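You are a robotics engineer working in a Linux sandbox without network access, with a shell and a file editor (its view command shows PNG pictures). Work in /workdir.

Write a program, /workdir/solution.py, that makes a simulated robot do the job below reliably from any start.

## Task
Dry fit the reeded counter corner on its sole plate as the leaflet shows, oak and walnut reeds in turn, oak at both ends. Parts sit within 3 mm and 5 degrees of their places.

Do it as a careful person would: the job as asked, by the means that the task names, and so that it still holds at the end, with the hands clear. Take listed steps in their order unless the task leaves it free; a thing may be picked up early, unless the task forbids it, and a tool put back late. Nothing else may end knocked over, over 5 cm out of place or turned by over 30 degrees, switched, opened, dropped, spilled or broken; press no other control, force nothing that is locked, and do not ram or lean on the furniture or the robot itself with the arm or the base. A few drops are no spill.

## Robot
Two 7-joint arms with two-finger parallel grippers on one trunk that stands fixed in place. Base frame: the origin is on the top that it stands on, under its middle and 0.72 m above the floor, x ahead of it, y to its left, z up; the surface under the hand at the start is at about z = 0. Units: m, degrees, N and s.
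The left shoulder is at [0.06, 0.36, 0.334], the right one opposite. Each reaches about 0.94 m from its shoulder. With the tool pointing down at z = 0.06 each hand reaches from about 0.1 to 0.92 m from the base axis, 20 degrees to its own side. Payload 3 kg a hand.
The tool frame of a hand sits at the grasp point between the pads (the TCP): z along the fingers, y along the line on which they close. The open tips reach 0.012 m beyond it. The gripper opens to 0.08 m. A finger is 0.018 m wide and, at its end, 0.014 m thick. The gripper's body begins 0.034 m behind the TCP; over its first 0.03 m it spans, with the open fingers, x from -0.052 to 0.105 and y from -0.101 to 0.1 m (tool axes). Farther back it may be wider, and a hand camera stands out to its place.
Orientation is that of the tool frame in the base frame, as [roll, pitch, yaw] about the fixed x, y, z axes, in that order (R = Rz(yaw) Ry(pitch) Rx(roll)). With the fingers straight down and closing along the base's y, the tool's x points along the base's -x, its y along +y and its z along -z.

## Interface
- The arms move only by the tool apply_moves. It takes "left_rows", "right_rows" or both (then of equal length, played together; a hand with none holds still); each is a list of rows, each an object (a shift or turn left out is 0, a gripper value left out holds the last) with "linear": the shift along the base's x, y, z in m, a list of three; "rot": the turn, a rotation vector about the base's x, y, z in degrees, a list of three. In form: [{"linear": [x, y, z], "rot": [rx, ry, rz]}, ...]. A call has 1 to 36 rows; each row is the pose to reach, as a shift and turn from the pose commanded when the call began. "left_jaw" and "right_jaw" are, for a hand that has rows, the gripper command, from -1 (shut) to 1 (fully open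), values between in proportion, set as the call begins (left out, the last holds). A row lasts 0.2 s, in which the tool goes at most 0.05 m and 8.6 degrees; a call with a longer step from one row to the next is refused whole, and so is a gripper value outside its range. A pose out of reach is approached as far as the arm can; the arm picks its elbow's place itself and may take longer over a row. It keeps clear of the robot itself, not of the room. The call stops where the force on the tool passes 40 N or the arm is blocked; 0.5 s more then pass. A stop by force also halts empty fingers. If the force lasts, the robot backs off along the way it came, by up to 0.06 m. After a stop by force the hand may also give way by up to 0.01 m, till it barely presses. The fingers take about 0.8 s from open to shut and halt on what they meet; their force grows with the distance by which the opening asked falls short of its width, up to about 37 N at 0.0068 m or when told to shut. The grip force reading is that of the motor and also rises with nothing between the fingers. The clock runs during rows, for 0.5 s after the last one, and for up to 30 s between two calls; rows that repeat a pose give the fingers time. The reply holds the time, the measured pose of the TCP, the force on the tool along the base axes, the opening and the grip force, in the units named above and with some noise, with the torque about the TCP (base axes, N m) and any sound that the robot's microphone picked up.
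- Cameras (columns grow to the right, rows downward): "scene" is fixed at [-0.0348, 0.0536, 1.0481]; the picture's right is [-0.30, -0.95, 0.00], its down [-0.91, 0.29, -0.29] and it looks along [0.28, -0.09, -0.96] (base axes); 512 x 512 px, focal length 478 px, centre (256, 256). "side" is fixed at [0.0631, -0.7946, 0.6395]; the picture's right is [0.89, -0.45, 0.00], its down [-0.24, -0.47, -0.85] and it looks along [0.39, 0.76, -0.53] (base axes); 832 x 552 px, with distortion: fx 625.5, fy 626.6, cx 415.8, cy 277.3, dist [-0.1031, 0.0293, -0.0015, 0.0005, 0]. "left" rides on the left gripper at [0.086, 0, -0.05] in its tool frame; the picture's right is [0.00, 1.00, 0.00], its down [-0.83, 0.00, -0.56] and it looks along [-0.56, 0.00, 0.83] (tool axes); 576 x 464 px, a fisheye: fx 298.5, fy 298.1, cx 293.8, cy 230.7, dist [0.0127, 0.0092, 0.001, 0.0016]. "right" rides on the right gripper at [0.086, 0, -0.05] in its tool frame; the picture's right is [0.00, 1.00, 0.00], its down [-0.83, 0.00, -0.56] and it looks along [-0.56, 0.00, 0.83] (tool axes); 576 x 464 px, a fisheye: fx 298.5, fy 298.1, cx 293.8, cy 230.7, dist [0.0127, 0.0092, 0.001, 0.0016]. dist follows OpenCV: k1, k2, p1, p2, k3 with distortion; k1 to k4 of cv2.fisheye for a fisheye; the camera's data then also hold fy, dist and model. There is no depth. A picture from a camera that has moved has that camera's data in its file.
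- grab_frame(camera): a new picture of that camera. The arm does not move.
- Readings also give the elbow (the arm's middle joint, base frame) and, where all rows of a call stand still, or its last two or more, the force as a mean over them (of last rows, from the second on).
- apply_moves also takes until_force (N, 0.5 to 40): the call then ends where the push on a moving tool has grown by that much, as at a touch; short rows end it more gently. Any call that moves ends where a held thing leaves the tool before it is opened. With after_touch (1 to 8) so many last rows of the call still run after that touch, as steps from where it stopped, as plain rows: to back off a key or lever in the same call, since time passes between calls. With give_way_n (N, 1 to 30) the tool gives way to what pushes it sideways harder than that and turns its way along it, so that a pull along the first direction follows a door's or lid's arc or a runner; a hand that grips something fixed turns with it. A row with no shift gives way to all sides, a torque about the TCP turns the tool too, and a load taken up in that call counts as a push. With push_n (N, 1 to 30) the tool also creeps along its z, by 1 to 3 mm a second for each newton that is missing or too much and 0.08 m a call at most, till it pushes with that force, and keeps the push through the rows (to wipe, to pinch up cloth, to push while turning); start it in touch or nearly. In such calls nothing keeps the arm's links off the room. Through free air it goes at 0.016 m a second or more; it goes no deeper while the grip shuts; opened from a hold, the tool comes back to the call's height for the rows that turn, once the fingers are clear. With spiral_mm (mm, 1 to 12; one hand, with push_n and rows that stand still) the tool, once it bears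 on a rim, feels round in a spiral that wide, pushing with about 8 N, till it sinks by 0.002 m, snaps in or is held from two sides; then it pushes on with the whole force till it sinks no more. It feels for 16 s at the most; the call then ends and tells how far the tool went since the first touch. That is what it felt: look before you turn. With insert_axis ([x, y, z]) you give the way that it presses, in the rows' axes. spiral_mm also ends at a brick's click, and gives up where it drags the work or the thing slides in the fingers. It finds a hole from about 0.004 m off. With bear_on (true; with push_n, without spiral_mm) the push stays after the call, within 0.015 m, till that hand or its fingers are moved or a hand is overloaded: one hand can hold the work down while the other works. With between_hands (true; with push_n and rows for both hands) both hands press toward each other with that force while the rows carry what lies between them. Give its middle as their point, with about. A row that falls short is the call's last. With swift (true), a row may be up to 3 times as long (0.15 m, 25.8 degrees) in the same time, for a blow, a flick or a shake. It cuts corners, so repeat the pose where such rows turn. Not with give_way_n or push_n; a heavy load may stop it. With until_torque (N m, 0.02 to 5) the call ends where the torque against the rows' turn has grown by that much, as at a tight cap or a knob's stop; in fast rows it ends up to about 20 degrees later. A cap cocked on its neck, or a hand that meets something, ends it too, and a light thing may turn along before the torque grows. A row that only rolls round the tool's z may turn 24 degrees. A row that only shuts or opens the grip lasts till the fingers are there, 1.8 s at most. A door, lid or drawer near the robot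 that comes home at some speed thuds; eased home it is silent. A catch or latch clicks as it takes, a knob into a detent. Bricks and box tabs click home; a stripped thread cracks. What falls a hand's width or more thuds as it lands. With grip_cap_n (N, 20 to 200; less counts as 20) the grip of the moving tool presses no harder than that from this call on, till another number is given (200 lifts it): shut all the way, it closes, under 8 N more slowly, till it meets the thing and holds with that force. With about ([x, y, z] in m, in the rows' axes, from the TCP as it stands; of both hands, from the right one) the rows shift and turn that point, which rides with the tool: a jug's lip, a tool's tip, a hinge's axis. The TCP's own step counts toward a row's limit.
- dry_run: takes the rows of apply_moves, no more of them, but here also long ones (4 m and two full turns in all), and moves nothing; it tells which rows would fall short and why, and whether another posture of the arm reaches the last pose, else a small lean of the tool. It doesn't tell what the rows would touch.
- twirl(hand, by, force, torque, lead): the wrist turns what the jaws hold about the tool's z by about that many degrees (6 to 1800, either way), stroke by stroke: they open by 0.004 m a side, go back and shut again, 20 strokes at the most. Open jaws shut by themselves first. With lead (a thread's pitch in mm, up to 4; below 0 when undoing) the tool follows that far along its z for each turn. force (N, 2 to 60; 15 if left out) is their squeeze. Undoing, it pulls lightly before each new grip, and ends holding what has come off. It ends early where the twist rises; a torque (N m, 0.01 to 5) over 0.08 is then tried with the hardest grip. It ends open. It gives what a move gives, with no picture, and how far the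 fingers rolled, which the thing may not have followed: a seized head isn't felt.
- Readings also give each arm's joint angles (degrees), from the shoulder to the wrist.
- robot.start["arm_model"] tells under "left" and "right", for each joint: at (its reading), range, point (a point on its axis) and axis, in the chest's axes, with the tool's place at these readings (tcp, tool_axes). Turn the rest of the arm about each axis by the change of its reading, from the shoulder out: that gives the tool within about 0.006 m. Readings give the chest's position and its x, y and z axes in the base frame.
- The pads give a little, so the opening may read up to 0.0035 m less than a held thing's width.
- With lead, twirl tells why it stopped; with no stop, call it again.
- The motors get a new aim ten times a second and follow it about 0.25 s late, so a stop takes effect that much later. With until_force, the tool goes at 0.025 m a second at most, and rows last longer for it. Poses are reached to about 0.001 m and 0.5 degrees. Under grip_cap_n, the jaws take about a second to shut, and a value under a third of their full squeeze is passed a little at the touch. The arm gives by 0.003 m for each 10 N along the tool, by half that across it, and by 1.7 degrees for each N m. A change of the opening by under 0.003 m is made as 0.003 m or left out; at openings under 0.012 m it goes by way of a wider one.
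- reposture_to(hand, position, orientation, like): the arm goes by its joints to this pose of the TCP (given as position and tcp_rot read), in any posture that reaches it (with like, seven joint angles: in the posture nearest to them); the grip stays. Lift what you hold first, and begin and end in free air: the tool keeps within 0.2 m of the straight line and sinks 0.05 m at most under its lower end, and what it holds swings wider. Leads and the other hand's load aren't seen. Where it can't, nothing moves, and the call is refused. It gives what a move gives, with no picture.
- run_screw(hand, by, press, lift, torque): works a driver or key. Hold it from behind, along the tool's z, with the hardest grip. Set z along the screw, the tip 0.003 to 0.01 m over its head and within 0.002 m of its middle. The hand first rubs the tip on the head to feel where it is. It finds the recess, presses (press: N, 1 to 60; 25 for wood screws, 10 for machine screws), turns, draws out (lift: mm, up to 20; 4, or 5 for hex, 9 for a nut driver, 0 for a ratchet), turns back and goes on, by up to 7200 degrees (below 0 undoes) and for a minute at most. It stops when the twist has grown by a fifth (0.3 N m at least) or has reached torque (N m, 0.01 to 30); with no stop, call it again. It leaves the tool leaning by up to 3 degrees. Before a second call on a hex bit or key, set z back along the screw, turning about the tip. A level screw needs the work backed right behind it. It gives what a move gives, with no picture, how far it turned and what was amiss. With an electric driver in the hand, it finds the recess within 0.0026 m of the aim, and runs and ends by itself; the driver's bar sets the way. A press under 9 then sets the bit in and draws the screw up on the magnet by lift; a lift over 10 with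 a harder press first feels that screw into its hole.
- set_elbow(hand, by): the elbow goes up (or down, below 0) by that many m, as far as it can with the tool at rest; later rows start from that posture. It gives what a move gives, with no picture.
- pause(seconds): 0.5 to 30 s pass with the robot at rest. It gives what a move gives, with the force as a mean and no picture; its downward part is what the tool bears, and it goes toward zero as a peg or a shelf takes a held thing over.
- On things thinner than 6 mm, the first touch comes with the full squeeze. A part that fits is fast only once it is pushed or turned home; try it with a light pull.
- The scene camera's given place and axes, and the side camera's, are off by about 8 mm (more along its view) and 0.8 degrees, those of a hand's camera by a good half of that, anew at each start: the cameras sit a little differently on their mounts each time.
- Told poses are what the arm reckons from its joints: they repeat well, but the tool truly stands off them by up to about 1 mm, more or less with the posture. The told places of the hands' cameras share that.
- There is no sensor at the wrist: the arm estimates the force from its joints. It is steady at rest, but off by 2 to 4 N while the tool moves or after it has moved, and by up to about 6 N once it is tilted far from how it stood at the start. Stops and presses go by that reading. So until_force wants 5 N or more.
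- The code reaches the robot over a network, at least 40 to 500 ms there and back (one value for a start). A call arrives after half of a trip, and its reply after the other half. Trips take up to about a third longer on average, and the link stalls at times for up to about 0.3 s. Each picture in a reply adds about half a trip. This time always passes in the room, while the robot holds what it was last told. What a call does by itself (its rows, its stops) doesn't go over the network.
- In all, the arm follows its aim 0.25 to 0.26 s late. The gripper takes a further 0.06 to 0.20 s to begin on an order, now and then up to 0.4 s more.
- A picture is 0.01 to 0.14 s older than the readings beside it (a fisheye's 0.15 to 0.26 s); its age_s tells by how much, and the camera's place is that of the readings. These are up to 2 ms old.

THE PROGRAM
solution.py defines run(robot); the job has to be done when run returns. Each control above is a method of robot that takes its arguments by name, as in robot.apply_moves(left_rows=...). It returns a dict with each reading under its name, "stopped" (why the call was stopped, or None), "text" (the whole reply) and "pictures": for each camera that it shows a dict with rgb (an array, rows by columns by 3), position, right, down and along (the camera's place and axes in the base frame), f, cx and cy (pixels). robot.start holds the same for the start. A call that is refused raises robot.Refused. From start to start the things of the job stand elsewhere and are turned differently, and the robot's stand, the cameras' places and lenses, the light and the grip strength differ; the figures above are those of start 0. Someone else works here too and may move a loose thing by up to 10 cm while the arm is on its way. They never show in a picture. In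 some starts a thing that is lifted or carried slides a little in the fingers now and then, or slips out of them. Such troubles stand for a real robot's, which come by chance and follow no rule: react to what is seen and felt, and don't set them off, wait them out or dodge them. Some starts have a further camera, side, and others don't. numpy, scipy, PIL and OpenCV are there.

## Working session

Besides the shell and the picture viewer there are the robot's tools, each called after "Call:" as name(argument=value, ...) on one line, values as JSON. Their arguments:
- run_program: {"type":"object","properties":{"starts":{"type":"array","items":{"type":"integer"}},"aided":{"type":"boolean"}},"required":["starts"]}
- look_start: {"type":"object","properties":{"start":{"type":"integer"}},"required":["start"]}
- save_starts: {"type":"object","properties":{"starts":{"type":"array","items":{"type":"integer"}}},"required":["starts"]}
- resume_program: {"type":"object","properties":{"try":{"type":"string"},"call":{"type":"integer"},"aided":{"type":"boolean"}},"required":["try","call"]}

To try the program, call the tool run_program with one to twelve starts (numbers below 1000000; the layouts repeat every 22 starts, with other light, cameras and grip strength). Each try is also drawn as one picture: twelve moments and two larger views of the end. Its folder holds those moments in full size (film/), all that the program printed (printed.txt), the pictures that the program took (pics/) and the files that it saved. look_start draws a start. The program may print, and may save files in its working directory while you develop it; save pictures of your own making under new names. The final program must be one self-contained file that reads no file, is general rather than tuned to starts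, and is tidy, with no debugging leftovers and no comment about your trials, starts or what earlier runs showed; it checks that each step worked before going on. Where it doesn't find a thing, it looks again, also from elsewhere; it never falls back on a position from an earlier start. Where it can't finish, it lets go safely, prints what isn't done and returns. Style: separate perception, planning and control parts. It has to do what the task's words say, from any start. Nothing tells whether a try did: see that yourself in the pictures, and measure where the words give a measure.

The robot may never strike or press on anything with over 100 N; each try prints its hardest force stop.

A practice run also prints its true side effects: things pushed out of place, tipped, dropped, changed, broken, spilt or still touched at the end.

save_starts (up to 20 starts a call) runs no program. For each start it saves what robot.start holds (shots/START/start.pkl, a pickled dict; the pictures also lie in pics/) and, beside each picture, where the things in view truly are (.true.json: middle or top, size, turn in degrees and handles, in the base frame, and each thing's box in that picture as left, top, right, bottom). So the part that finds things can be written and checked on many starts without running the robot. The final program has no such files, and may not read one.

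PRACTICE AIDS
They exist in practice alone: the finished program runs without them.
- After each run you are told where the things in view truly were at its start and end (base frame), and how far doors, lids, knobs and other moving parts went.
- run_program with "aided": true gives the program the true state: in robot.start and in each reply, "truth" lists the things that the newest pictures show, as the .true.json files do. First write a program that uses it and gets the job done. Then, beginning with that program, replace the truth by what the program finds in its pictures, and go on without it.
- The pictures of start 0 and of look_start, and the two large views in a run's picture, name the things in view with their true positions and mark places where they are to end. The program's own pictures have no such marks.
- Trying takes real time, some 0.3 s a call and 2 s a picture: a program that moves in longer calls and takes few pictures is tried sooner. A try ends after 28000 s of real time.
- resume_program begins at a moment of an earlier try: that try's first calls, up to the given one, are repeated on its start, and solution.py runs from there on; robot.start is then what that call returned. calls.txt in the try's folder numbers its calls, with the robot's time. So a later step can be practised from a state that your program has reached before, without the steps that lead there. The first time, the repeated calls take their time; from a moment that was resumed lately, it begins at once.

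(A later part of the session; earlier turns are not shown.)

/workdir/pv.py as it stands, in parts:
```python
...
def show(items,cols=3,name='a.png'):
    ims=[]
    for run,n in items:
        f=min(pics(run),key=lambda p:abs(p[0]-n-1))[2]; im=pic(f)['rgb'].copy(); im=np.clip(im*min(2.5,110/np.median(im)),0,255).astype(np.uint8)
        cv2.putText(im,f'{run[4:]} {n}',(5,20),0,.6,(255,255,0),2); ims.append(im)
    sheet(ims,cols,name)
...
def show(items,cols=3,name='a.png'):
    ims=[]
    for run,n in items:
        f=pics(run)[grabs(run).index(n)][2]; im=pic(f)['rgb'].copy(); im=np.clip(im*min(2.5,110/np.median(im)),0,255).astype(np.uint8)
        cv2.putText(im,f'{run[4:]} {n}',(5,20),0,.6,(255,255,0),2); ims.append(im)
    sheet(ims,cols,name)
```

Call:
run_program(starts=[78,79,80,81,82,83,84,85,86,87,93,99], aided=false)

```text
start 78: the program ran to its end; ended at 1804 s after 846 calls; force stops 0; side effects: none; picture: runs/032_start78/film.png
truly, at the start (base frame, m): curved top rib middle [0.23, 0.339, 0.009], turned -80.0 degrees; curved oak cap middle [0.119, -0.041, 0.011], turned -88.0 degrees; oak reed middle [0.394, 0.376, 0.059], turned -88.0 degrees; walnut reed middle [0.396, 0.322, 0.059], turned -88.0 degrees; oak reed middle [0.398, 0.268, 0.059], turned -88.0 degrees; walnut reed middle [0.451, 0.351, 0.059], turned -88.0 degrees; oak reed middle [0.453, 0.297, 0.059], turned -88.0 degrees; walnut reed middle [0.4, 0.214, 0.059], turned -88.0 degrees; oak reed middle [0.455, 0.243, 0.059], turned -88.0 degrees; walnut reed middle [0.457, 0.189, 0.059], turned -88.0 degrees; oak reed middle [0.401, 0.16, 0.059], turned -88.0 degrees; plywood stud middle [0.352, -0.021, 0.009], turned 134.0 degrees; plywood stud middle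 [0.489, -0.417, 0.051], turned 61.0 degrees; plywood stud middle [0.259, -0.292, 0.051], turned -142.0 degrees; plywood stud middle [0.36, -0.535, 0.02], turned 4.0 degrees; beech dowel middle [0.182, -0.38, 0.014], turned -122.0 degrees
truly, at the end (base frame, m): curved top rib middle [0.239, 0.0, 0.103], turned -90.0 degrees; curved oak cap middle [0.239, 0.0, 0.123], turned -90.0 degrees; oak reed middle [0.245, -0.111, 0.059], turned -146.0 degrees; walnut reed middle [0.228, 0.087, 0.059], turned 143.0 degrees; oak reed middle [0.215, 0.059, 0.059], turned -11.0 degrees; walnut reed middle [0.228, -0.086, 0.059], turned -125.0 degrees; oak reed middle [0.216, -0.059, 0.059], turned -146.0 degrees; walnut reed middle [0.208, 0.03, 0.059], turned -104.0 degrees; oak reed middle [0.205, 0.0, 0.059], turned -34.0 degrees; walnut reed middle [0.208, -0.03, 0.059], turned -142.0 degrees; oak reed middle [0.245, 0.112, 0.059], turned 108.0 degrees; plywood stud middle [0.26, 0.089, 0.059], turned 54.0 degrees; plywood stud middle [0.235, -0.032, 0.059], turned 102.0 degrees; plywood stud middle [0.234, 0.032, 0.059], turned -102.0 degrees; plywood stud middle [0.261, -0.089, 0.059], turned 126.0 degrees; beech dowel middle [0.245, -0.062, 0.114], turned -159.0 degrees
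Setback: the stud does not go in.
The corner is dry fitted.

start 79: the program ran to its end; ended at 1269 s after 617 calls; force stops 0; side effects: none; picture: runs/032_start79/film.png
truly, at the start (base frame, m): curved top rib middle [0.068, 0.579, 0.009], turned 42.0 degrees; curved oak cap middle [0.183, -0.059, 0.011], turned -98.0 degrees; oak reed middle [0.348, 0.539, 0.059], turned -76.0 degrees; walnut reed middle [0.361, 0.487, 0.059], turned -76.0 degrees; oak reed middle [0.374, 0.435, 0.059], turned -76.0 degrees; walnut reed middle [0.409, 0.527, 0.059], turned -76.0 degrees; oak reed middle [0.422, 0.475, 0.059], turned -76.0 degrees; walnut reed middle [0.388, 0.382, 0.059], turned -76.0 degrees; oak reed middle [0.435, 0.422, 0.059], turned -76.0 degrees; walnut reed middle [0.449, 0.37, 0.059], turned -76.0 degrees; oak reed middle [0.401, 0.33, 0.059], turned -76.0 degrees; plywood stud middle [0.178, 0.199, 0.051], turned 87.0 degrees; plywood stud middle [0.291, 0.234, 0.051], turned 20.0 degrees; plywood stud middle [0.313, 0.062, 0.051], turned -112.0 degrees; plywood stud middle [0.478, -0.184, 0.051], turned -93.0 degrees; beech dowel middle [0.381, 0.132, 0.014], turned -5.0 degrees
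truly, at the end (base frame, m): curved top rib middle [0.239, 0.2, 0.103], turned -90.0 degrees; curved oak cap middle [0.24, 0.199, 0.123], turned -90.0 degrees; oak reed middle [0.206, 0.2, 0.059], turned -55.0 degrees; walnut reed middle [0.229, 0.113, 0.059], turned -142.0 degrees; oak reed middle [0.245, 0.088, 0.059], turned 124.0 degrees; walnut reed middle [0.208, 0.17, 0.059], turned -104.0 degrees; oak reed middle [0.216, 0.259, 0.059], turned 8.0 degrees; walnut reed middle [0.228, 0.286, 0.059], turned 134.0 degrees; oak reed middle [0.216, 0.141, 0.059], turned 148.0 degrees; walnut reed middle [0.208, 0.23, 0.059], turned 54.0 degrees; oak reed middle [0.245, 0.312, 0.059], turned 99.0 degrees; plywood stud middle [0.261, 0.289, 0.059], turned -126.0 degrees; plywood stud middle [0.261, 0.11, 0.059], turned 126.0 degrees; plywood stud middle [0.235, 0.232, 0.059], turned 78.0 degrees; plywood stud middle [0.235, 0.168, 0.059], turned -78.0 degrees; beech dowel middle [0.232, 0.199, 0.114], turned -51.0 degrees
Setback: the top rib slipped out of the left hand.
Setback: the oak reed slipped out of the right hand.
The corner is dry fitted.

start 80: the program ran to its end; ended at 1000 s after 553 calls; force stops 0; side effects: none; picture: runs/032_start80/film.png
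truly, at the start (base frame, m): curved top rib middle [0.273, 0.146, 0.009], turned -102.0 degrees; curved oak cap middle [0.218, -0.52, 0.011], turned 163.0 degrees; oak reed middle [0.444, 0.246, 0.059], turned -86.0 degrees; walnut reed middle [0.448, 0.192, 0.059], turned -86.0 degrees; oak reed middle [0.451, 0.138, 0.059], turned -86.0 degrees; walnut reed middle [0.502, 0.223, 0.059], turned -86.0 degrees; oak reed middle [0.505, 0.169, 0.059], turned -86.0 degrees; walnut reed middle [0.455, 0.084, 0.059], turned -86.0 degrees; oak reed middle [0.509, 0.115, 0.059], turned -86.0 degrees; walnut reed middle [0.512, 0.061, 0.059], turned -86.0 degrees; oak reed middle [0.458, 0.031, 0.059], turned -86.0 degrees; plywood stud middle [0.486, -0.103, 0.051], turned -144.0 degrees; plywood stud middle [0.52, -0.358, 0.051], turned -137.0 degrees; plywood stud middle [0.532, -0.223, 0.009], turned -14.0 degrees; plywood stud middle [0.347, -0.296, 0.051], turned -71.0 degrees; beech dowel middle [0.499, -0.047, 0.014], turned -59.0 degrees
truly, at the end (base frame, m): curved top rib middle [0.289, -0.15, 0.103], turned -90.0 degrees; curved oak cap middle [0.289, -0.151, 0.123], turned -90.0 degrees; oak reed middle [0.295, -0.262, 0.059], turned -144.0 degrees; walnut reed middle [0.258, -0.181, 0.059], turned -168.0 degrees; oak reed middle [0.265, -0.091, 0.059], turned 124.0 degrees; walnut reed middle [0.278, -0.237, 0.059], turned -146.0 degrees; oak reed middle [0.266, -0.209, 0.059], turned 171.0 degrees; walnut reed middle [0.278, -0.064, 0.059], turned -169.0 degrees; oak reed middle [0.255, -0.15, 0.059], turned 145.0 degrees; walnut reed middle [0.258, -0.12, 0.059], turned -152.0 degrees; oak reed middle [0.295, -0.038, 0.059], turned -78.0 degrees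; plywood stud middle [0.31, -0.239, 0.059], turned 126.0 degrees; plywood stud middle [0.284, -0.119, 0.059], turned -101.0 degrees; plywood stud middle [0.284, -0.181, 0.059], turned -78.0 degrees; plywood stud middle [0.31, -0.061, 0.059], turned 54.0 degrees; beech dowel middle [0.294, -0.212, 0.114], turned -95.0 degrees
Setback: the stud is not where it was.
The corner is dry fitted.

start 81: the program ran to its end; ended at 994 s after 527 calls; force stops 0; side effects: none; picture: runs/032_start81/film.png
truly, at the start (base frame, m): curved top rib middle [0.201, 0.538, 0.009], turned -35.0 degrees; curved oak cap middle [0.15, 0.127, 0.011], turned 76.0 degrees; oak reed middle [0.43, 0.471, 0.059], turned -97.0 degrees; walnut reed middle [0.424, 0.417, 0.059], turned -97.0 degrees; oak reed middle [0.417, 0.364, 0.059], turned -97.0 degrees; walnut reed middle [0.482, 0.438, 0.059], turned -97.0 degrees; oak reed middle [0.476, 0.384, 0.059], turned -97.0 degrees; walnut reed middle [0.411, 0.31, 0.059], turned -97.0 degrees; oak reed middle [0.469, 0.33, 0.059], turned -97.0 degrees; walnut reed middle [0.463, 0.277, 0.059], turned -97.0 degrees; oak reed middle [0.404, 0.257, 0.059], turned -97.0 degrees; plywood stud middle [0.38, 0.066, 0.051], turned -85.0 degrees; plywood stud middle [0.319, 0.007, 0.051], turned -98.0 degrees; plywood stud middle [0.494, 0.092, 0.051], turned 104.0 degrees; plywood stud middle [0.538, -0.305, 0.051], turned 55.0 degrees; beech dowel middle [0.453, 0.107, 0.014], turned -20.0 degrees
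truly, at the end (base frame, m): curved top rib middle [0.289, 0.15, 0.103], turned -90.0 degrees; curved oak cap middle [0.29, 0.151, 0.123], turned -90.0 degrees; oak reed middle [0.256, 0.15, 0.059], turned 168.0 degrees; walnut reed middle [0.278, 0.063, 0.059], turned 101.0 degrees; oak reed middle [0.266, 0.09, 0.059], turned 125.0 degrees; walnut reed middle [0.258, 0.12, 0.059], turned 93.0 degrees; oak reed middle [0.266, 0.209, 0.059], turned -78.0 degrees; walnut reed middle [0.278, 0.236, 0.059], turned 146.0 degrees; oak reed middle [0.295, 0.038, 0.059], turned 33.0 degrees; walnut reed middle [0.258, 0.18, 0.059], turned -102.0 degrees; oak reed middle [0.295, 0.261, 0.059], turned 101.0 degrees; plywood stud middle [0.31, 0.06, 0.059], turned -54.0 degrees; plywood stud middle [0.31, 0.239, 0.059], turned 54.0 degrees; plywood stud middle [0.285, 0.181, 0.059], turned -102.0 degrees; plywood stud middle [0.285, 0.118, 0.059], turned 102.0 degrees; beech dowel middle [0.295, 0.089, 0.114], turned -169.0 degrees
Setback: the right arm finds no way.
The corner is dry fitted.

start 82: the program ran to its end; ended at 990 s after 519 calls; force stops 0; side effects: none; picture: runs/032_start82/film.png
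truly, at the start (base frame, m): curved top rib middle [0.222, 0.583, 0.009], turned 36.0 degrees; curved oak cap middle [0.29, -0.178, 0.011], turned -91.0 degrees; oak reed middle [0.407, 0.513, 0.059], turned -84.0 degrees; walnut reed middle [0.413, 0.459, 0.059], turned -84.0 degrees; oak reed middle [0.419, 0.405, 0.059], turned -84.0 degrees; walnut reed middle [0.466, 0.492, 0.059], turned -84.0 degrees; oak reed middle [0.472, 0.438, 0.059], turned -84.0 degrees; walnut reed middle [0.425, 0.352, 0.059], turned -84.0 degrees; oak reed middle [0.478, 0.385, 0.059], turned -84.0 degrees; walnut reed middle [0.483, 0.331, 0.059], turned -84.0 degrees; oak reed middle [0.431, 0.298, 0.059], turned -84.0 degrees; plywood stud middle [0.331, 0.003, 0.051], turned -169.0 degrees; plywood stud middle [0.421, 0.161, 0.051], turned -53.0 degrees; plywood stud middle [0.488, 0.078, 0.051], turned 142.0 degrees; plywood stud middle [0.518, -0.142, 0.051], turned -137.0 degrees; beech dowel middle [0.439, 0.085, 0.014], turned 170.0 degrees
truly, at the end (base frame, m): curved top rib middle [0.289, 0.15, 0.103], turned -90.0 degrees; curved oak cap middle [0.289, 0.149, 0.123], turned -90.0 degrees; oak reed middle [0.266, 0.209, 0.059], turned -176.0 degrees; walnut reed middle [0.258, 0.18, 0.059], turned -126.0 degrees; oak reed middle [0.266, 0.09, 0.059], turned 115.0 degrees; walnut reed middle [0.278, 0.237, 0.059], turned -113.0 degrees; oak reed middle [0.255, 0.15, 0.059], turned 172.0 degrees; walnut reed middle [0.278, 0.063, 0.059], turned -164.0 degrees; oak reed middle [0.295, 0.038, 0.059], turned -145.0 degrees; walnut reed middle [0.258, 0.12, 0.059], turned 169.0 degrees; oak reed middle [0.295, 0.261, 0.059], turned 106.0 degrees; plywood stud middle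 [0.31, 0.239, 0.059], turned 54.0 degrees; plywood stud middle [0.311, 0.06, 0.059], turned -54.0 degrees; plywood stud middle [0.284, 0.181, 0.059], turned -102.0 degrees; plywood stud middle [0.285, 0.118, 0.059], turned -78.0 degrees; beech dowel middle [0.294, 0.212, 0.114], turned 101.0 degrees
The corner is dry fitted.

start 83: the program ran to its end; ended at 2634 s after 1600 calls; force stops 0; side effects: none; picture: runs/032_start83/film.png
truly, at the start (base frame, m): curved top rib middle [0.132, 0.18, 0.009], turned -11.0 degrees; curved oak cap middle [0.245, -0.491, 0.011], turned 88.0 degrees; oak reed middle [0.393, 0.118, 0.059], turned -101.0 degrees; walnut reed middle [0.383, 0.065, 0.059], turned -101.0 degrees; oak reed middle [0.372, 0.012, 0.059], turned -101.0 degrees; walnut reed middle [0.443, 0.081, 0.059], turned -101.0 degrees; oak reed middle [0.432, 0.028, 0.059], turned -101.0 degrees; walnut reed middle [0.361, -0.041, 0.059], turned -101.0 degrees; oak reed middle [0.421, -0.025, 0.059], turned -101.0 degrees; walnut reed middle [0.411, -0.078, 0.059], turned -101.0 degrees; oak reed middle [0.35, -0.093, 0.059], turned -101.0 degrees; plywood stud middle [0.309, -0.196, 0.051], turned -22.0 degrees; plywood stud middle [0.438, -0.189, 0.051], turned 12.0 degrees; plywood stud middle [0.424, -0.634, 0.051], turned 44.0 degrees; plywood stud middle [0.364, -0.655, 0.051], turned 50.0 degrees; beech dowel middle [0.465, -0.455, 0.014], turned -4.0 degrees
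truly, at the end (base frame, m): curved top rib middle [0.239, -0.2, 0.103], turned -90.0 degrees; curved oak cap middle [0.227, 0.062, 0.011], turned -60.0 degrees; oak reed middle [0.245, -0.312, 0.059], turned 33.0 degrees; walnut reed middle [0.208, -0.23, 0.059], turned 85.0 degrees; oak reed middle [0.216, -0.141, 0.059], turned -147.0 degrees; walnut reed middle [0.228, -0.287, 0.059], turned 56.0 degrees; oak reed middle [0.216, -0.259, 0.059], turned 68.0 degrees; walnut reed middle [0.228, -0.113, 0.059], turned -124.0 degrees; oak reed middle [0.206, -0.2, 0.059], turned 143.0 degrees; walnut reed middle [0.208, -0.17, 0.059], turned 15.0 degrees; oak reed middle [0.245, -0.088, 0.059], turned 102.0 degrees; plywood stud middle [0.26, -0.111, 0.059], turned -126.0 degrees; plywood stud middle [0.26, -0.29, 0.059], turned -54.0 degrees; plywood stud middle [0.234, -0.232, 0.059], turned -78.0 degrees; plywood stud middle [0.234, -0.169, 0.059], turned 78.0 degrees; beech dowel middle [0.231, -0.2, 0.114], turned -11.0 degrees
Setback: the dowel slipped out of the left hand.
Setback: the cap does not go in.
Setback: the cap does not seem to sit right.
Setback: the cap does not go in.
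Setback: the cap sits badly in the hand.
Setback: the cap does not go in.
Setback: the cap does not seem to sit right.
Setback: the cap does not go in.
Setback: the cap sits badly in the hand.
Setback: the cap does not go in.
Setback: the cap sits badly in the hand.
Setback: the cap does not go in.
Setback: the cap does not go in.
Setback: the cap does not go in.
Setback: the cap does not go in.
Setback: the cap does not go in.
Setback: the cap does not go in.
Not fitted: cap.

start 84: the program ran to its end; ended at 997 s after 562 calls; force stops 0; side effects: none; picture: runs/032_start84/film.png
truly, at the start (base frame, m): curved top rib middle [0.129, 0.161, 0.009], turned -4.0 degrees; curved oak cap middle [0.214, -0.319, 0.011], turned 105.0 degrees; oak reed middle [0.429, 0.399, 0.059], turned -94.0 degrees; walnut reed middle [0.425, 0.345, 0.059], turned -94.0 degrees; oak reed middle [0.421, 0.291, 0.059], turned -94.0 degrees; walnut reed middle [0.483, 0.368, 0.059], turned -94.0 degrees; oak reed middle [0.479, 0.314, 0.059], turned -94.0 degrees; walnut reed middle [0.417, 0.237, 0.059], turned -94.0 degrees; oak reed middle [0.475, 0.26, 0.059], turned -94.0 degrees; walnut reed middle [0.471, 0.206, 0.059], turned -94.0 degrees; oak reed middle [0.413, 0.183, 0.059], turned -94.0 degrees; plywood stud middle [0.209, -0.146, 0.051], turned -7.0 degrees; plywood stud middle [0.552, -0.282, 0.051], turned 72.0 degrees; plywood stud middle [0.36, -0.052, 0.01], turned -2.0 degrees; plywood stud middle [0.463, -0.441, 0.051], turned -101.0 degrees; beech dowel middle [0.421, -0.07, 0.014], turned 33.0 degrees
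truly, at the end (base frame, m): curved top rib middle [0.289, 0.0, 0.103], turned -90.0 degrees; curved oak cap middle [0.29, 0.0, 0.123], turned -89.0 degrees; oak reed middle [0.295, -0.112, 0.059], turned -115.0 degrees; walnut reed middle [0.258, -0.03, 0.059], turned -146.0 degrees; oak reed middle [0.266, 0.059, 0.059], turned 7.0 degrees; walnut reed middle [0.278, -0.087, 0.059], turned -122.0 degrees; oak reed middle [0.266, -0.059, 0.059], turned -125.0 degrees; walnut reed middle [0.278, 0.086, 0.059], turned -56.0 degrees; oak reed middle [0.256, 0.0, 0.059], turned -122.0 degrees; walnut reed middle [0.258, 0.03, 0.059], turned 170.0 degrees; oak reed middle [0.295, 0.112, 0.059], turned 101.0 degrees; plywood stud middle [0.31, 0.089, 0.059], turned 54.0 degrees; plywood stud middle [0.285, 0.032, 0.059], turned 78.0 degrees; plywood stud middle [0.31, -0.089, 0.059], turned 126.0 degrees; plywood stud middle [0.284, -0.031, 0.059], turned -78.0 degrees; beech dowel middle [0.282, 0.0, 0.114], turned -101.0 degrees
Setback: the cap is not where it was.
The corner is dry fitted.

start 85: the program ran to its end; ended at 2286 s after 1028 calls; force stops 1, the hardest at 40 N; side effects: none; picture: runs/032_start85/film.png
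truly, at the start (base frame, m): curved top rib middle [0.156, 0.16, 0.009], turned 160.0 degrees; curved oak cap middle [0.209, -0.541, 0.011], turned -169.0 degrees; oak reed middle [0.386, 0.245, 0.059], turned -89.0 degrees; walnut reed middle [0.387, 0.191, 0.059], turned -89.0 degrees; oak reed middle [0.388, 0.137, 0.059], turned -89.0 degrees; walnut reed middle [0.443, 0.219, 0.059], turned -89.0 degrees; oak reed middle [0.444, 0.165, 0.059], turned -89.0 degrees; walnut reed middle [0.389, 0.083, 0.059], turned -89.0 degrees; oak reed middle [0.445, 0.111, 0.059], turned -89.0 degrees; walnut reed middle [0.446, 0.057, 0.059], turned -89.0 degrees; oak reed middle [0.39, 0.029, 0.059], turned -89.0 degrees; plywood stud middle [0.431, -0.034, 0.009], turned -100.0 degrees; plywood stud middle [0.35, -0.314, 0.02], turned 33.0 degrees; plywood stud middle [0.245, -0.288, 0.051], turned 164.0 degrees; plywood stud middle [0.552, -0.629, 0.009], turned 4.0 degrees; beech dowel middle [0.482, -0.086, 0.014], turned 73.0 degrees
truly, at the end (base frame, m): curved top rib middle [0.289, -0.15, 0.103], turned -90.0 degrees; curved oak cap middle [0.288, -0.15, 0.123], turned -90.0 degrees; oak reed middle [0.295, -0.262, 0.059], turned -148.0 degrees; walnut reed middle [0.258, -0.12, 0.059], turned 171.0 degrees; oak reed middle [0.265, -0.091, 0.059], turned 162.0 degrees; walnut reed middle [0.278, -0.237, 0.059], turned -124.0 degrees; oak reed middle [0.265, -0.209, 0.059], turned 168.0 degrees; walnut reed middle [0.278, -0.063, 0.059], turned 139.0 degrees; oak reed middle [0.256, -0.15, 0.059], turned -145.0 degrees; walnut reed middle [0.258, -0.18, 0.059], turned 167.0 degrees; oak reed middle [0.295, -0.039, 0.059], turned 57.0 degrees; plywood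 stud middle [0.284, -0.118, 0.059], turned -101.0 degrees; plywood stud middle [0.31, -0.06, 0.059], turned 55.0 degrees; plywood stud middle [0.31, -0.239, 0.059], turned -54.0 degrees; plywood stud middle [0.284, -0.182, 0.059], turned 102.0 degrees; beech dowel middle [0.294, -0.088, 0.114], turned -113.0 degrees
Setback: the dowel slipped out of the left hand.
Setback: the stud slipped out of the left hand.
Setback: the stud is not where it was.
Setback: the stud is not where it was.
Setback: the right hand fell short.
Setback: the right hand fell short.
Setback: the right arm finds no way.
Setback: the right arm finds no way.
Setback: the right arm finds no way.
Setback: the right arm finds no way.
Setback: the right arm finds no way.
Setback: the right arm finds no way.
Setback: the right arm finds no way.
Setback: the right arm finds no way.
Setback: the right arm finds no way.
Setback: the stud slipped out of the right hand.
Setback: the oak reed slipped out of the right hand.
The corner is dry fitted.

start 86: the program ran to its end; ended at 1024 s after 577 calls; force stops 0; side effects: none; picture: runs/032_start86/film.png
truly, at the start (base frame, m): curved top rib middle [0.286, 0.158, 0.009], turned 117.0 degrees; curved oak cap middle [0.127, -0.555, 0.011], turned -177.0 degrees; oak reed middle [0.458, 0.101, 0.059], turned -96.0 degrees; walnut reed middle [0.453, 0.048, 0.059], turned -96.0 degrees; oak reed middle [0.448, -0.006, 0.059], turned -96.0 degrees; walnut reed middle [0.511, 0.069, 0.059], turned -96.0 degrees; oak reed middle [0.506, 0.015, 0.059], turned -96.0 degrees; walnut reed middle [0.443, -0.06, 0.059], turned -96.0 degrees; oak reed middle [0.501, -0.038, 0.059], turned -96.0 degrees; walnut reed middle [0.496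, -0.092, 0.059], turned -96.0 degrees; oak reed middle [0.437, -0.114, 0.059], turned -96.0 degrees; plywood stud middle [0.476, -0.616, 0.051], turned -41.0 degrees; plywood stud middle [0.52, -0.546, 0.051], turned -74.0 degrees; plywood stud middle [0.523, -0.3, 0.051], turned 43.0 degrees; plywood stud middle [0.401, -0.247, 0.051], turned 67.0 degrees; beech dowel middle [0.204, -0.222, 0.014], turned 91.0 degrees
truly, at the end (base frame, m): curved top rib middle [0.289, -0.15, 0.103], turned -90.0 degrees; curved oak cap middle [0.289, -0.15, 0.123], turned -90.0 degrees; oak reed middle [0.295, -0.262, 0.059], turned -168.0 degrees; walnut reed middle [0.258, -0.18, 0.059], turned -124.0 degrees; oak reed middle [0.295, -0.038, 0.059], turned 136.0 degrees; walnut reed middle [0.279, -0.236, 0.059], turned -150.0 degrees; oak reed middle [0.266, -0.209, 0.059], turned 169.0 degrees; walnut reed middle [0.278, -0.063, 0.059], turned 143.0 degrees; oak reed middle [0.256, -0.15, 0.059], turned 169.0 degrees; walnut reed middle [0.258, -0.12, 0.059], turned 169.0 degrees; oak reed middle [0.266, -0.091, 0.059], turned 145.0 degrees; plywood stud middle [0.31, -0.239, 0.059], turned 126.0 degrees; plywood stud middle [0.285, -0.182, 0.059], turned -78.0 degrees; plywood stud middle [0.284, -0.119, 0.059], turned 78.0 degrees; plywood stud middle [0.31, -0.061, 0.059], turned 54.0 degrees; beech dowel middle [0.294, -0.212, 0.114], turned -168.0 degrees
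Setback: the oak reed slipped out of the left hand.
The corner is dry fitted.

start 87: the program ran to its end; ended at 1022 s after 554 calls; force stops 0; side effects: none; picture: runs/032_start87/film.png
truly, at the start (base frame, m): curved top rib middle [0.243, 0.316, 0.009], turned -69.0 degrees; curved oak cap middle [0.298, -0.31, 0.011], turned -98.0 degrees; oak reed middle [0.408, 0.379, 0.059], turned -81.0 degrees; walnut reed middle [0.416, 0.326, 0.059], turned -81.0 degrees; oak reed middle [0.424, 0.272, 0.059], turned -81.0 degrees; walnut reed middle [0.468, 0.361, 0.059], turned -81.0 degrees; oak reed middle [0.476, 0.307, 0.059], turned -81.0 degrees; walnut reed middle [0.432, 0.219, 0.059], turned -81.0 degrees; oak reed middle [0.484, 0.254, 0.059], turned -81.0 degrees; walnut reed middle [0.492, 0.201, 0.059], turned -81.0 degrees; oak reed middle [0.44, 0.166, 0.059], turned -81.0 degrees; plywood stud middle [0.191, -0.012, 0.051], turned -59.0 degrees; plywood stud middle [0.499, 0.02, 0.051], turned 24.0 degrees; plywood stud middle [0.407, -0.01, 0.051], turned -170.0 degrees; plywood stud middle [0.547, -0.287, 0.051], turned 114.0 degrees; beech dowel middle [0.311, 0.086, 0.014], turned -56.0 degrees
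truly, at the end (base frame, m): curved top rib middle [0.289, 0.05, 0.103], turned -90.0 degrees; curved oak cap middle [0.289, 0.051, 0.123], turned -90.0 degrees; oak reed middle [0.295, -0.062, 0.059], turned -169.0 degrees; walnut reed middle [0.258, 0.02, 0.059], turned 23.0 degrees; oak reed middle [0.266, 0.109, 0.059], turned 126.0 degrees; walnut reed middle [0.278, -0.037, 0.059], turned -121.0 degrees; oak reed middle [0.266, -0.009, 0.059], turned -99.0 degrees; walnut reed middle [0.278, 0.137, 0.059], turned -79.0 degrees; oak reed middle [0.255, 0.05, 0.059], turned -149.0 degrees; walnut reed middle [0.258, 0.08, 0.059], turned 34.0 degrees; oak reed middle [0.295, 0.162, 0.059], turned 101.0 degrees; plywood stud middle [0.311, 0.139, 0.059], turned 54.0 degrees; plywood stud middle [0.285, 0.081, 0.059], turned -102.0 degrees; plywood stud middle [0.31, -0.04, 0.059], turned -54.0 degrees; plywood stud middle [0.284, 0.018, 0.059], turned 102.0 degrees; beech dowel middle [0.295, 0.112, 0.114], turned -63.0 degrees
The corner is dry fitted.

start 93: the program ran to its end; ended at 1495 s after 745 calls; force stops 0; side effects: none; picture: runs/032_start93/film.png
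truly, at the start (base frame, m): curved top rib middle [0.144, 0.133, 0.009], turned -5.0 degrees; curved oak cap middle [0.238, -0.374, 0.011], turned 100.0 degrees; oak reed middle [0.423, 0.286, 0.059], turned -93.0 degrees; walnut reed middle [0.421, 0.232, 0.059], turned -93.0 degrees; oak reed middle [0.418, 0.178, 0.059], turned -93.0 degrees; walnut reed middle [0.478, 0.256, 0.059], turned -93.0 degrees; oak reed middle [0.475, 0.202, 0.059], turned -93.0 degrees; walnut reed middle [0.416, 0.124, 0.059], turned -93.0 degrees; oak reed middle [0.473, 0.148, 0.059], turned -93.0 degrees; walnut reed middle [0.47, 0.094, 0.059], turned -93.0 degrees; oak reed middle [0.413, 0.07, 0.059], turned -93.0 degrees; plywood stud middle [0.521, -0.228, 0.051], turned -75.0 degrees; plywood stud middle [0.285, -0.232, 0.02], turned 81.0 degrees; plywood stud middle [0.528, -0.486, 0.051], turned 156.0 degrees; plywood stud middle [0.334, -0.193, 0.051], turned -145.0 degrees; beech dowel middle [0.516, 0.004, 0.014], turned 81.0 degrees
truly, at the end (base frame, m): curved top rib middle [0.289, -0.05, 0.103], turned -90.0 degrees; curved oak cap middle [0.398, 0.391, 0.057], turned -157.0 degrees; oak reed middle [0.265, 0.009, 0.059], turned -167.0 degrees; walnut reed middle [0.266, 0.373, 0.059], turned -99.0 degrees; oak reed middle [0.266, -0.109, 0.059], turned -127.0 degrees; walnut reed middle [0.323, 0.395, 0.059], turned -102.0 degrees; oak reed middle [0.319, 0.334, 0.059], turned -86.0 degrees; walnut reed middle [0.252, 0.265, 0.059], turned -97.0 degrees; oak reed middle [0.256, -0.05, 0.059], turned -121.0 degrees; walnut reed middle [0.305, 0.232, 0.059], turned -97.0 degrees; oak reed middle [0.296, 0.062, 0.059], turned -34.0 degrees; plywood stud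 middle [0.284, -0.018, 0.059], turned 78.0 degrees; plywood stud middle [0.31, 0.04, 0.059], turned 54.0 degrees; plywood stud middle [0.284, -0.081, 0.059], turned 102.0 degrees; plywood stud middle [0.31, -0.139, 0.059], turned 126.0 degrees; beech dowel middle [0.516, 0.004, 0.014], turned 81.0 degrees
Setback: the left hand fell short.
Setback: the left arm finds no way.
Setback: the left arm finds no way.
Setback: the right hand fell short.
Not fitted: oak reed, walnut reed, walnut reed, walnut reed, walnut reed, dowel, dowel, dowel, cap.

start 99: the program ran to its end; ended at 1095 s after 538 calls; force stops 0; side effects: none; picture: runs/032_start99/film.png
truly, at the start (base frame, m): curved top rib middle [0.252, 0.168, 0.009], turned -124.0 degrees; curved oak cap middle [0.289, -0.294, 0.011], turned -94.0 degrees; oak reed middle [0.442, 0.453, 0.059], turned -87.0 degrees; walnut reed middle [0.445, 0.399, 0.059], turned -87.0 degrees; oak reed middle [0.448, 0.345, 0.059], turned -87.0 degrees; walnut reed middle [0.499, 0.429, 0.059], turned -87.0 degrees; oak reed middle [0.502, 0.375, 0.059], turned -87.0 degrees; walnut reed middle [0.45, 0.292, 0.059], turned -87.0 degrees; oak reed middle [0.505, 0.321, 0.059], turned -87.0 degrees; walnut reed middle [0.508, 0.267, 0.059], turned -87.0 degrees; oak reed middle [0.453, 0.238, 0.059], turned -87.0 degrees; plywood stud middle [0.421, 0.123, 0.051], turned 54.0 degrees; plywood stud middle [0.414, -0.432, 0.02], turned 62.0 degrees; plywood stud middle [0.516, -0.015, 0.051], turned 45.0 degrees; plywood stud middle [0.425, -0.005, 0.051], turned 0.0 degrees; beech dowel middle [0.198, -0.309, 0.014], turned -83.0 degrees
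truly, at the end (base frame, m): curved top rib middle [0.289, 0.05, 0.103], turned -90.0 degrees; curved oak cap middle [0.29, 0.049, 0.123], turned -90.0 degrees; oak reed middle [0.266, 0.109, 0.059], turned -99.0 degrees; walnut reed middle [0.258, 0.02, 0.059], turned 42.0 degrees; oak reed middle [0.256, 0.05, 0.059], turned 109.0 degrees; walnut reed middle [0.278, -0.037, 0.059], turned -146.0 degrees; oak reed middle [0.295, -0.062, 0.059], turned -99.0 degrees; walnut reed middle [0.278, 0.137, 0.059], turned -56.0 degrees; oak reed middle [0.266, -0.009, 0.059], turned 159.0 degrees; walnut reed middle [0.258, 0.08, 0.059], turned -10.0 degrees; oak reed middle [0.295, 0.162, 0.059], turned -100.0 degrees; plywood stud middle [0.31, 0.139, 0.059], turned -126.0 degrees; plywood stud middle [0.31, -0.04, 0.059], turned 126.0 degrees; plywood stud middle [0.285, 0.018, 0.059], turned 102.0 degrees; plywood stud middle [0.285, 0.082, 0.059], turned -102.0 degrees; beech dowel middle [0.295, 0.111, 0.114], turned -123.0 degrees
The corner is dry fitted.
```

View /workdir/runs/032_start93/film.png

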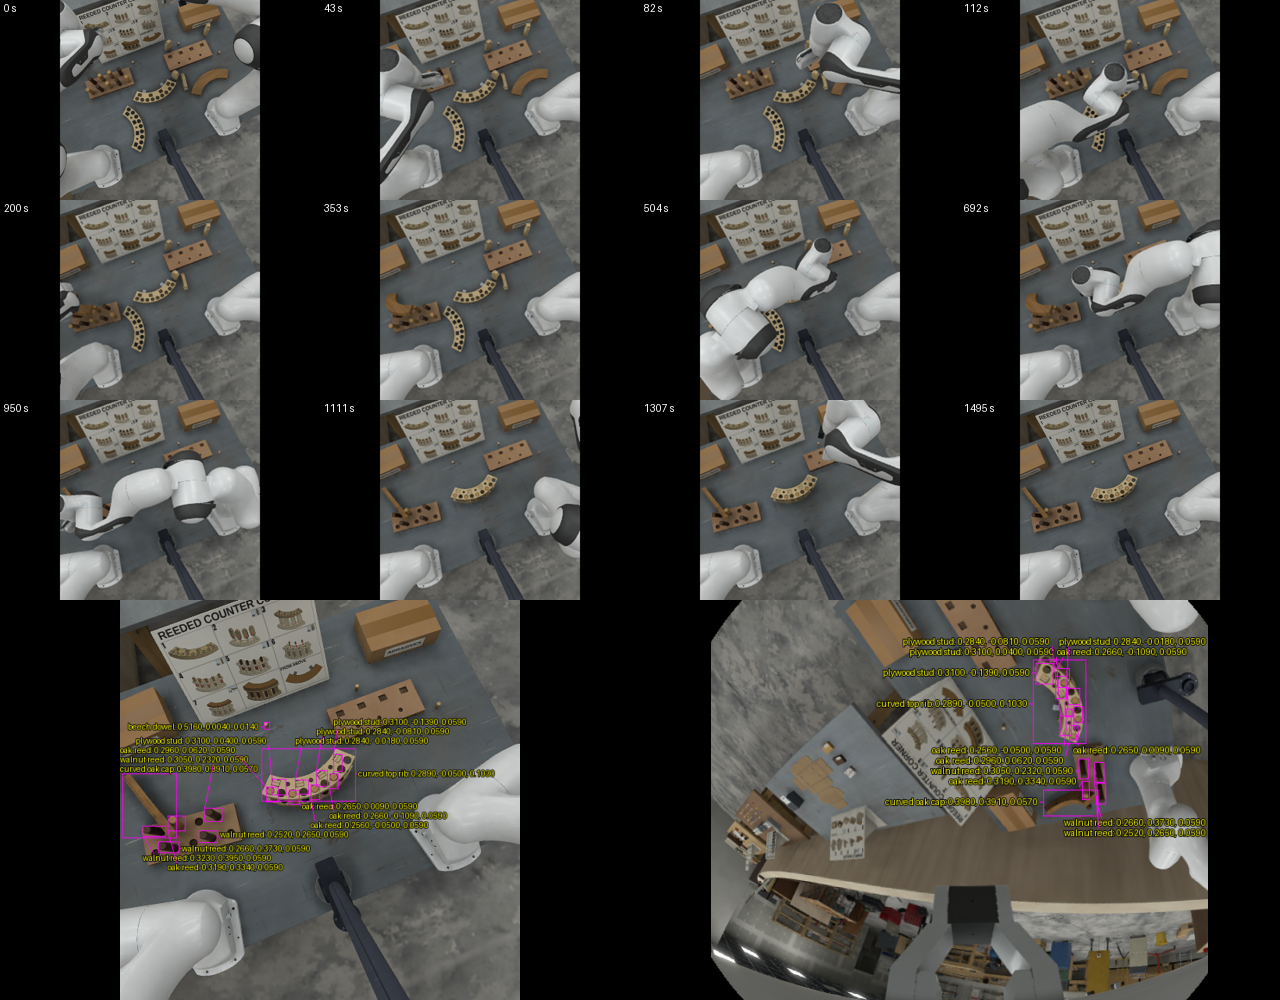

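```bash
cd /workdir; cat pv.py cs.py; python3 cs.py 032_start93 | cut -c1-2500
```

```text
# views from the pics of an unaided run
from data import *
import json,os
from PIL import Image
def pics(run):
    out=[]
    for f in sorted(glob.glob(f'runs/{run}/pics/*.json'),key=lambda f:int(os.path.basename(f).split('_')[0])):
        n,c=os.path.basename(f)[:-5].split('_')
        if int(n)>0 and c in HANDS: out.append((int(n),c,f))
    return out
def pic(f):
    d=json.load(open(f)); d['rgb']=np.array(Image.open(f[:-5]+'.png').convert('RGB')); return d
def pviews(run,count,skip=0):
    L={}; out=[]
    for n,c,f in pics(run)[skip:count]:
        p=pic(f); L.setdefault(c,Lens(p)); v=View(p,L[c],0.08,CAMERA_POST); v.hand=c; v.no=n; out.append(v)
    return out
def show(items,cols=3,name='a.png'):
    ims=[]
    for run,n in items:
        f=min(pics(run),key=lambda p:abs(p[0]-n-1))[2]; im=pic(f)['rgb'].copy(); im=np.clip(im*min(2.5,110/np.median(im)),0,255).astype(np.uint8)
        cv2.putText(im,f'{run[4:]} {n}',(5,20),0,.6,(255,255,0),2); ims.append(im)
    sheet(ims,cols,name)
def grabs(run): return [int(l.split()[0]) for l in open(f'runs/{run}/calls.txt') if 'grab_frame' in l]
def show(items,cols=3,name='a.png'):
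    ims=[]
    for run,n in items:
        f=pics(run)[grabs(run).index(n)][2]; im=pic(f)['rgb'].copy(); im=np.clip(im*min(2.5,110/np.median(im)),0,255).astype(np.uint8)
        cv2.putText(im,f'{run[4:]} {n}',(5,20),0,.6,(255,255,0),2); ims.append(im)
    sheet(ims,cols,name)
import sys
for run in sys.argv[1:]:
    s=''
    for l in open(f'runs/{run}/calls.txt'):
        w=l.split(); c={'apply_moves':'m','reposture_to':'R','pause':'','grab_frame':'[%s]'%w[0]}.get(w[3],'?'); s+=c
    print(run,s)
032_start93 mmRR[6]R[9]R[12]RR[16]RRRR[22]R[25]RR[29]R[32]R[35]RR[39]RRR[44]R[47]R[50]R[53]R[56]RR[60]R[63]RRR[68]Rm[72]m[75]mmmm[81]mRRmmmmmmmmR[95]R[98]R[101]R[104]R[107]R[110]R[113]R[116]R[119]R[122]RR[126]R[129]R[132]RR[136]RR[140]R[143]RR[147]R[150]R[153]RRR[158]RRR[163]R[166]RR[170]R[173]R[176]R[179]R[182]R[185]RRRm[191]m[194]mmmmRRm[203]mmmmmm[211]RR[215]m[218]mmmmRm[226]mmmmmm[234]R[237]m[240]mmmmRm[248]mmmmmm[256]RRR[261]m[264]mmmmRm[272]mmmmmm[280]R[283]m[286]mmmmm[293]Rmm[298]mmmmmm[306]R[309]m[312]mmmmRm[320]mmmmmmmmRRmm[334]m[337]mmmmRm[345]m[348]mmmmmRRm[358]mmmmmmmmmmmmmmmmmmmmmmmmmmmmRRR[391]R[394]R[397]RR[401]RRR[406]R[409]RR[413]R[416]R[419]RR[423]RR[427]R[430]Rm[434]m[437]mmmmRm[445]mmmmmmmmRm[457]m[460]mmR[465]m[468]mmmmRm[476]mmmmmmmmRR[488]R[491]R[494]R[497]R[500]R[503]RR[507]R[510]R[513]RRR[518]RR[522]R[525]RR[529]R[532]R[535]RRR[540]RR[544]R[547]RR[551]R[554]R[557]R[560]R[563]R[566]RR[570]R[573]R[576]RR[580]RR[584]R[587]RR[591]R[594]R[597]RR[601]RRR[606]R[609]RR[613]R[616]R[619]R[622]R[625]R[628]RR[632]R[635]R[638]RRR[643]RRR[648]R[651]RR[655]R[658]R[661]RR[665]RR[669]R[672]RR[676]R[679]R[682]R[685]R[688]R[691]RR[695]R[698]R[701]RRR[706]RRR[711]R[714]RR[718]R[721]R[724]RR[728]RRR[733]R[736]R
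```

```bash
cd /workdir; sed -n 66,100p runs/032_start93/calls.txt | cut -c1-200; python3 -c "
from pv import *
show([('032_start93',n) for n in (72,75,81,95,98,101)])"; ls runs/032_start93/film; cat runs/032_start93/pics/*_left.json | head -c 600
```

```text
66 121.4 s reposture_to
67 122.5 s pause
68 122.5 s grab_frame
69 155.4 s reposture_to
70 156.5 s apply_moves
71 157.5 s pause
72 157.6 s grab_frame
73 159.2 s apply_moves
74 160.3 s pause
75 160.4 s grab_frame
76 161.8 s apply_moves
77 166.4 s apply_moves
78 168.8 s apply_moves
79 171.2 s apply_moves
80 172.3 s pause
81 172.3 s grab_frame
82 173.4 s apply_moves
83 176.6 s reposture_to
84 179.0 s reposture_to
85 180.3 s apply_moves
86 182.8 s apply_moves
87 188.4 s apply_moves
88 191.2 s apply_moves
89 192.2 s apply_moves
90 195.0 s apply_moves
91 196.8 s apply_moves
92 200.0 s apply_moves
93 202.1 s reposture_to
94 203.2 s pause
95 203.3 s grab_frame
96 206.9 s reposture_to
97 208.0 s pause
98 208.1 s grab_frame
99 211.5 s reposture_to
100 212.6 s pause
00_0s.png
01_43s.png
02_82s.png
03_112s.png
04_200s.png
05_353s.png
06_504s.png
07_692s.png
08_950s.png
09_1111s.png
10_1307s.png
11_1495s.png
{"position": [0.4458, 0.1781, 0.3343], "right": [0.0019, 1.0, -0.0], "down": [0.8274, -0.0016, 0.5617], "along": [0.5617, -0.001, -0.8274], "f": 298.5, "cx": 293.8, "cy": 230.7, "fy": 298.1, "dist": [0.0127, 0.0092, 0.001, 0.0016], "model": "fisheye", "age_s": 0.237}{"position": [0.1929, 0.6299, 0.494], "right": [0.4976, 0.8674, -0.0005], "down": [0.7183, -0.4117, 0.5608], "along": [0.4862, -0.2794, -0.8279], "f": 298.5, "cx": 293.8, "cy": 230.7, "fy": 298.1, "dist": [0.0127, 0.0092, 0.001, 0.0016], "model": "fisheye", "age_s": 0.241}{"position": [0.3941, 0.6635, 0.405], "right": [0.985, -0.17
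```

View /workdir/v/a.png

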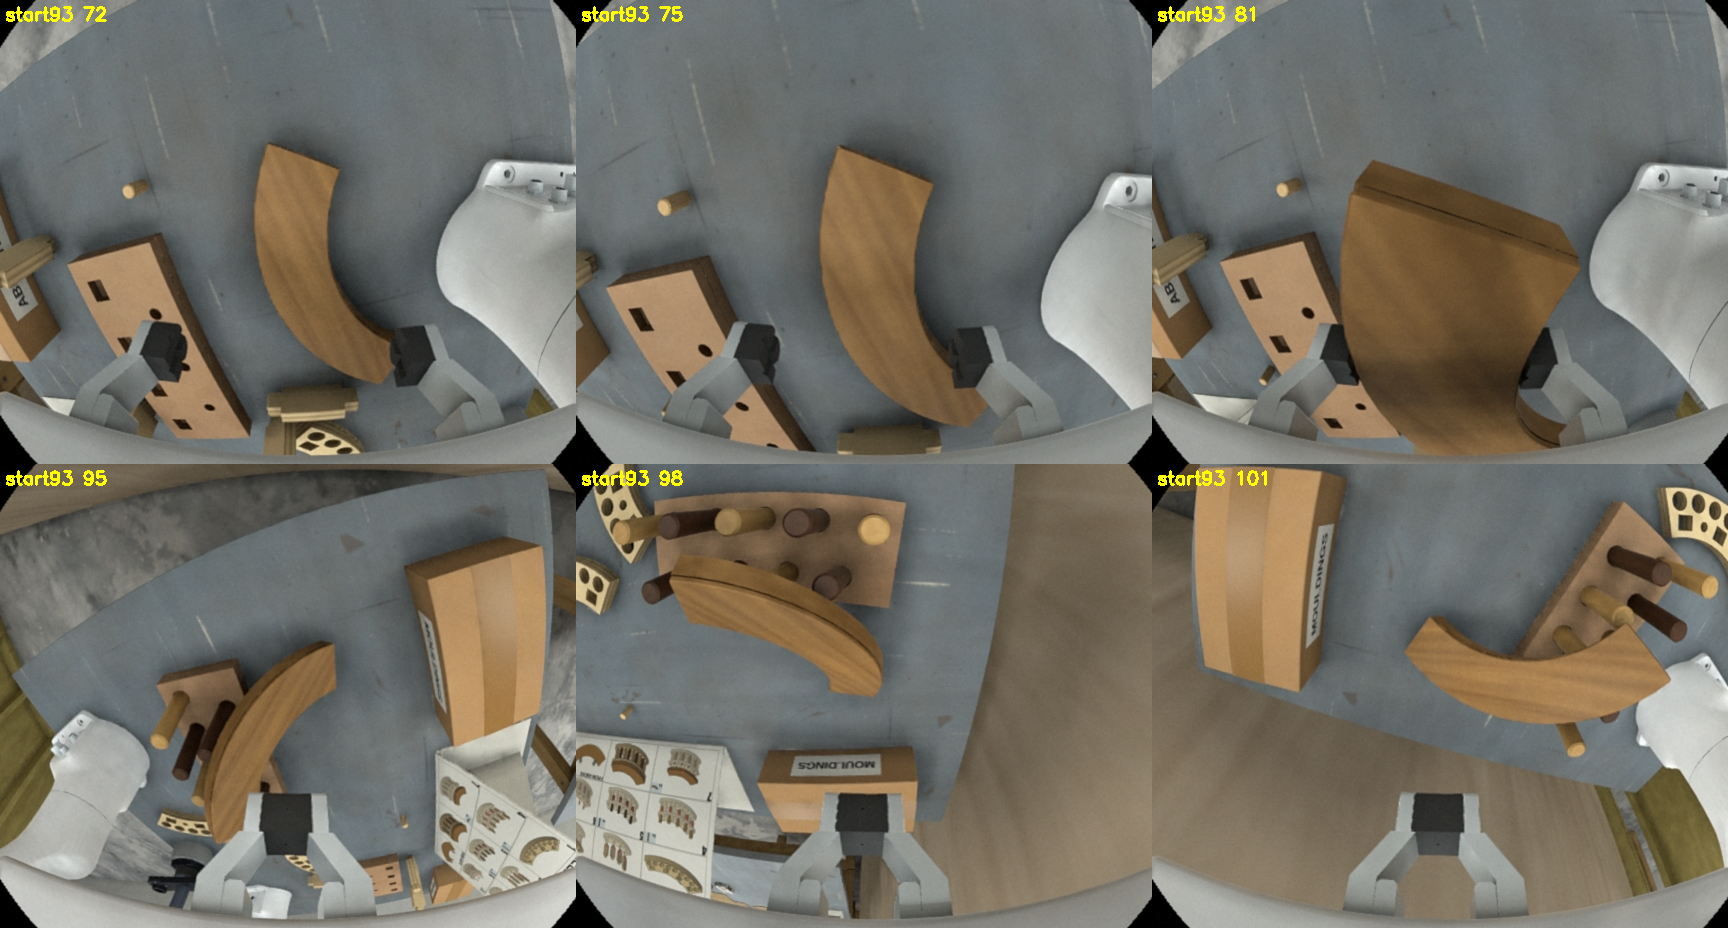

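```bash
cd /workdir; python3 cs.py 032_start83 | cut -c1-1700
```

```text
032_start83 mmRR[6]R[9]R[12]RR[16]RRRR[22]R[25]RR[29]R[32]R[35]RR[39]RRR[44]R[47]R[50]R[53]R[56]RRR[61]R[64]R[67]RRR[72]m[75]mmmm[81]RRmm[87]mmm[92]mRRRR[99]m[102]mR[106]m[109]mmmmmRm[118]mmm[123]R[126]m[129]mmmmRm[137]mmmmmm[145]R[148]m[151]mmmmRmm[160]mmmmmm[168]mRRR[174]m[177]mmmmRm[185]mmmmmm[193]R[196]m[199]mmmmRm[207]mmm[212]RRR[217]m[220]mmmmRmm[229]mmmmmm[237]RRRR[243]m[246]mmmmm[253]Rm[257]mmm[262]RRR[267]m[270]mmmm[276]Rmm[281]mmmmmm[289]R[292]m[295]mmmmmRm[304]mmmmmmmmRm[316]m[319]mmmmRm[327]mmmmmmmmRm[339]m[342]mmmmRmm[351]mmmmmmmmRm[363]m[366]mmmmRm[374]mmmmmmmmmRm[387]m[390]mmmmRm[398]mmmmmmmmRm[410]m[413]mmmmRm[421]mmmmmmmmRm[433]m[436]mmmmRm[444]mmmmmmmmRm[456]m[459]mmmmRm[467]mmmmmmmmRm[479]m[482]mmmmRmm[491]mmmmmmmmmRm[504]m[507]mmmmRRR[516]R[519]R[522]R[525]R[528]m[531]mmmmRRm[540]mmmmmmmmmm[552]RR[556]m[559]mmmmRm[567]mmm[572]RRRm[578]m[581]mmmmRm[589]mmmmmm[597]RRRR[603]m[606]mmmmRRm[615]mmm[620]RRR[625]m[628]mmmmRm[636]mmmmmm[644]R[647]m[650]mmmm[656]Rmm[661]mmmmmmm[670]mmmmmmm[679]mmmmmRmm[689]mmmmmmm[698]mmmmmmm[707]mRmm[713]mmmmmmm[722]mmmmmm[730]mR[734]R[737]R[740]R[743]Rm[747]m[750]mmmm[756]Rmm[761]mmmmmmm[770]mmmmmmm[779]mmmmmRmm[789]mmmmmmm[798]mmmmmmm[807]mRmm[813]mmmmmmm[822]mmmmmmmR[832]R[835]R[838]R[841]Rm[845]m[848]mmmm[854]Rmmmm[861]R[864]m[867]mmmm[873]Rmmm[879]mmmmmmm[888]mmmmmmm[897]mmmmmmRmmm[909]mmmmmmm[918]mmmmmmm[927]Rmmm[933]mmmmmmm[942]mmmmmmm[951]mRmm[957]mmmmmmmmmmmmmmmmmmmmmmmmmmmmmmmmmm[993]mmmmmm[1001]mR[1005]R[1008]R[1011]R[1014]Rm[1018]m[1021]mmmm[1027]Rmm[1032]mmmmmmm[1041]mmmmmmm[1050]mmmmmRmm[1060]mmmmmmm[1069]mmmmmmmmmmmmmmm[1086]mRmm[1092]mmmmmmmmmmm[1105]mmmmmmmR[1115]R[1118]R[1121]R[1124]Rm[1128]m[1131]mmmm[1137]Rm
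```

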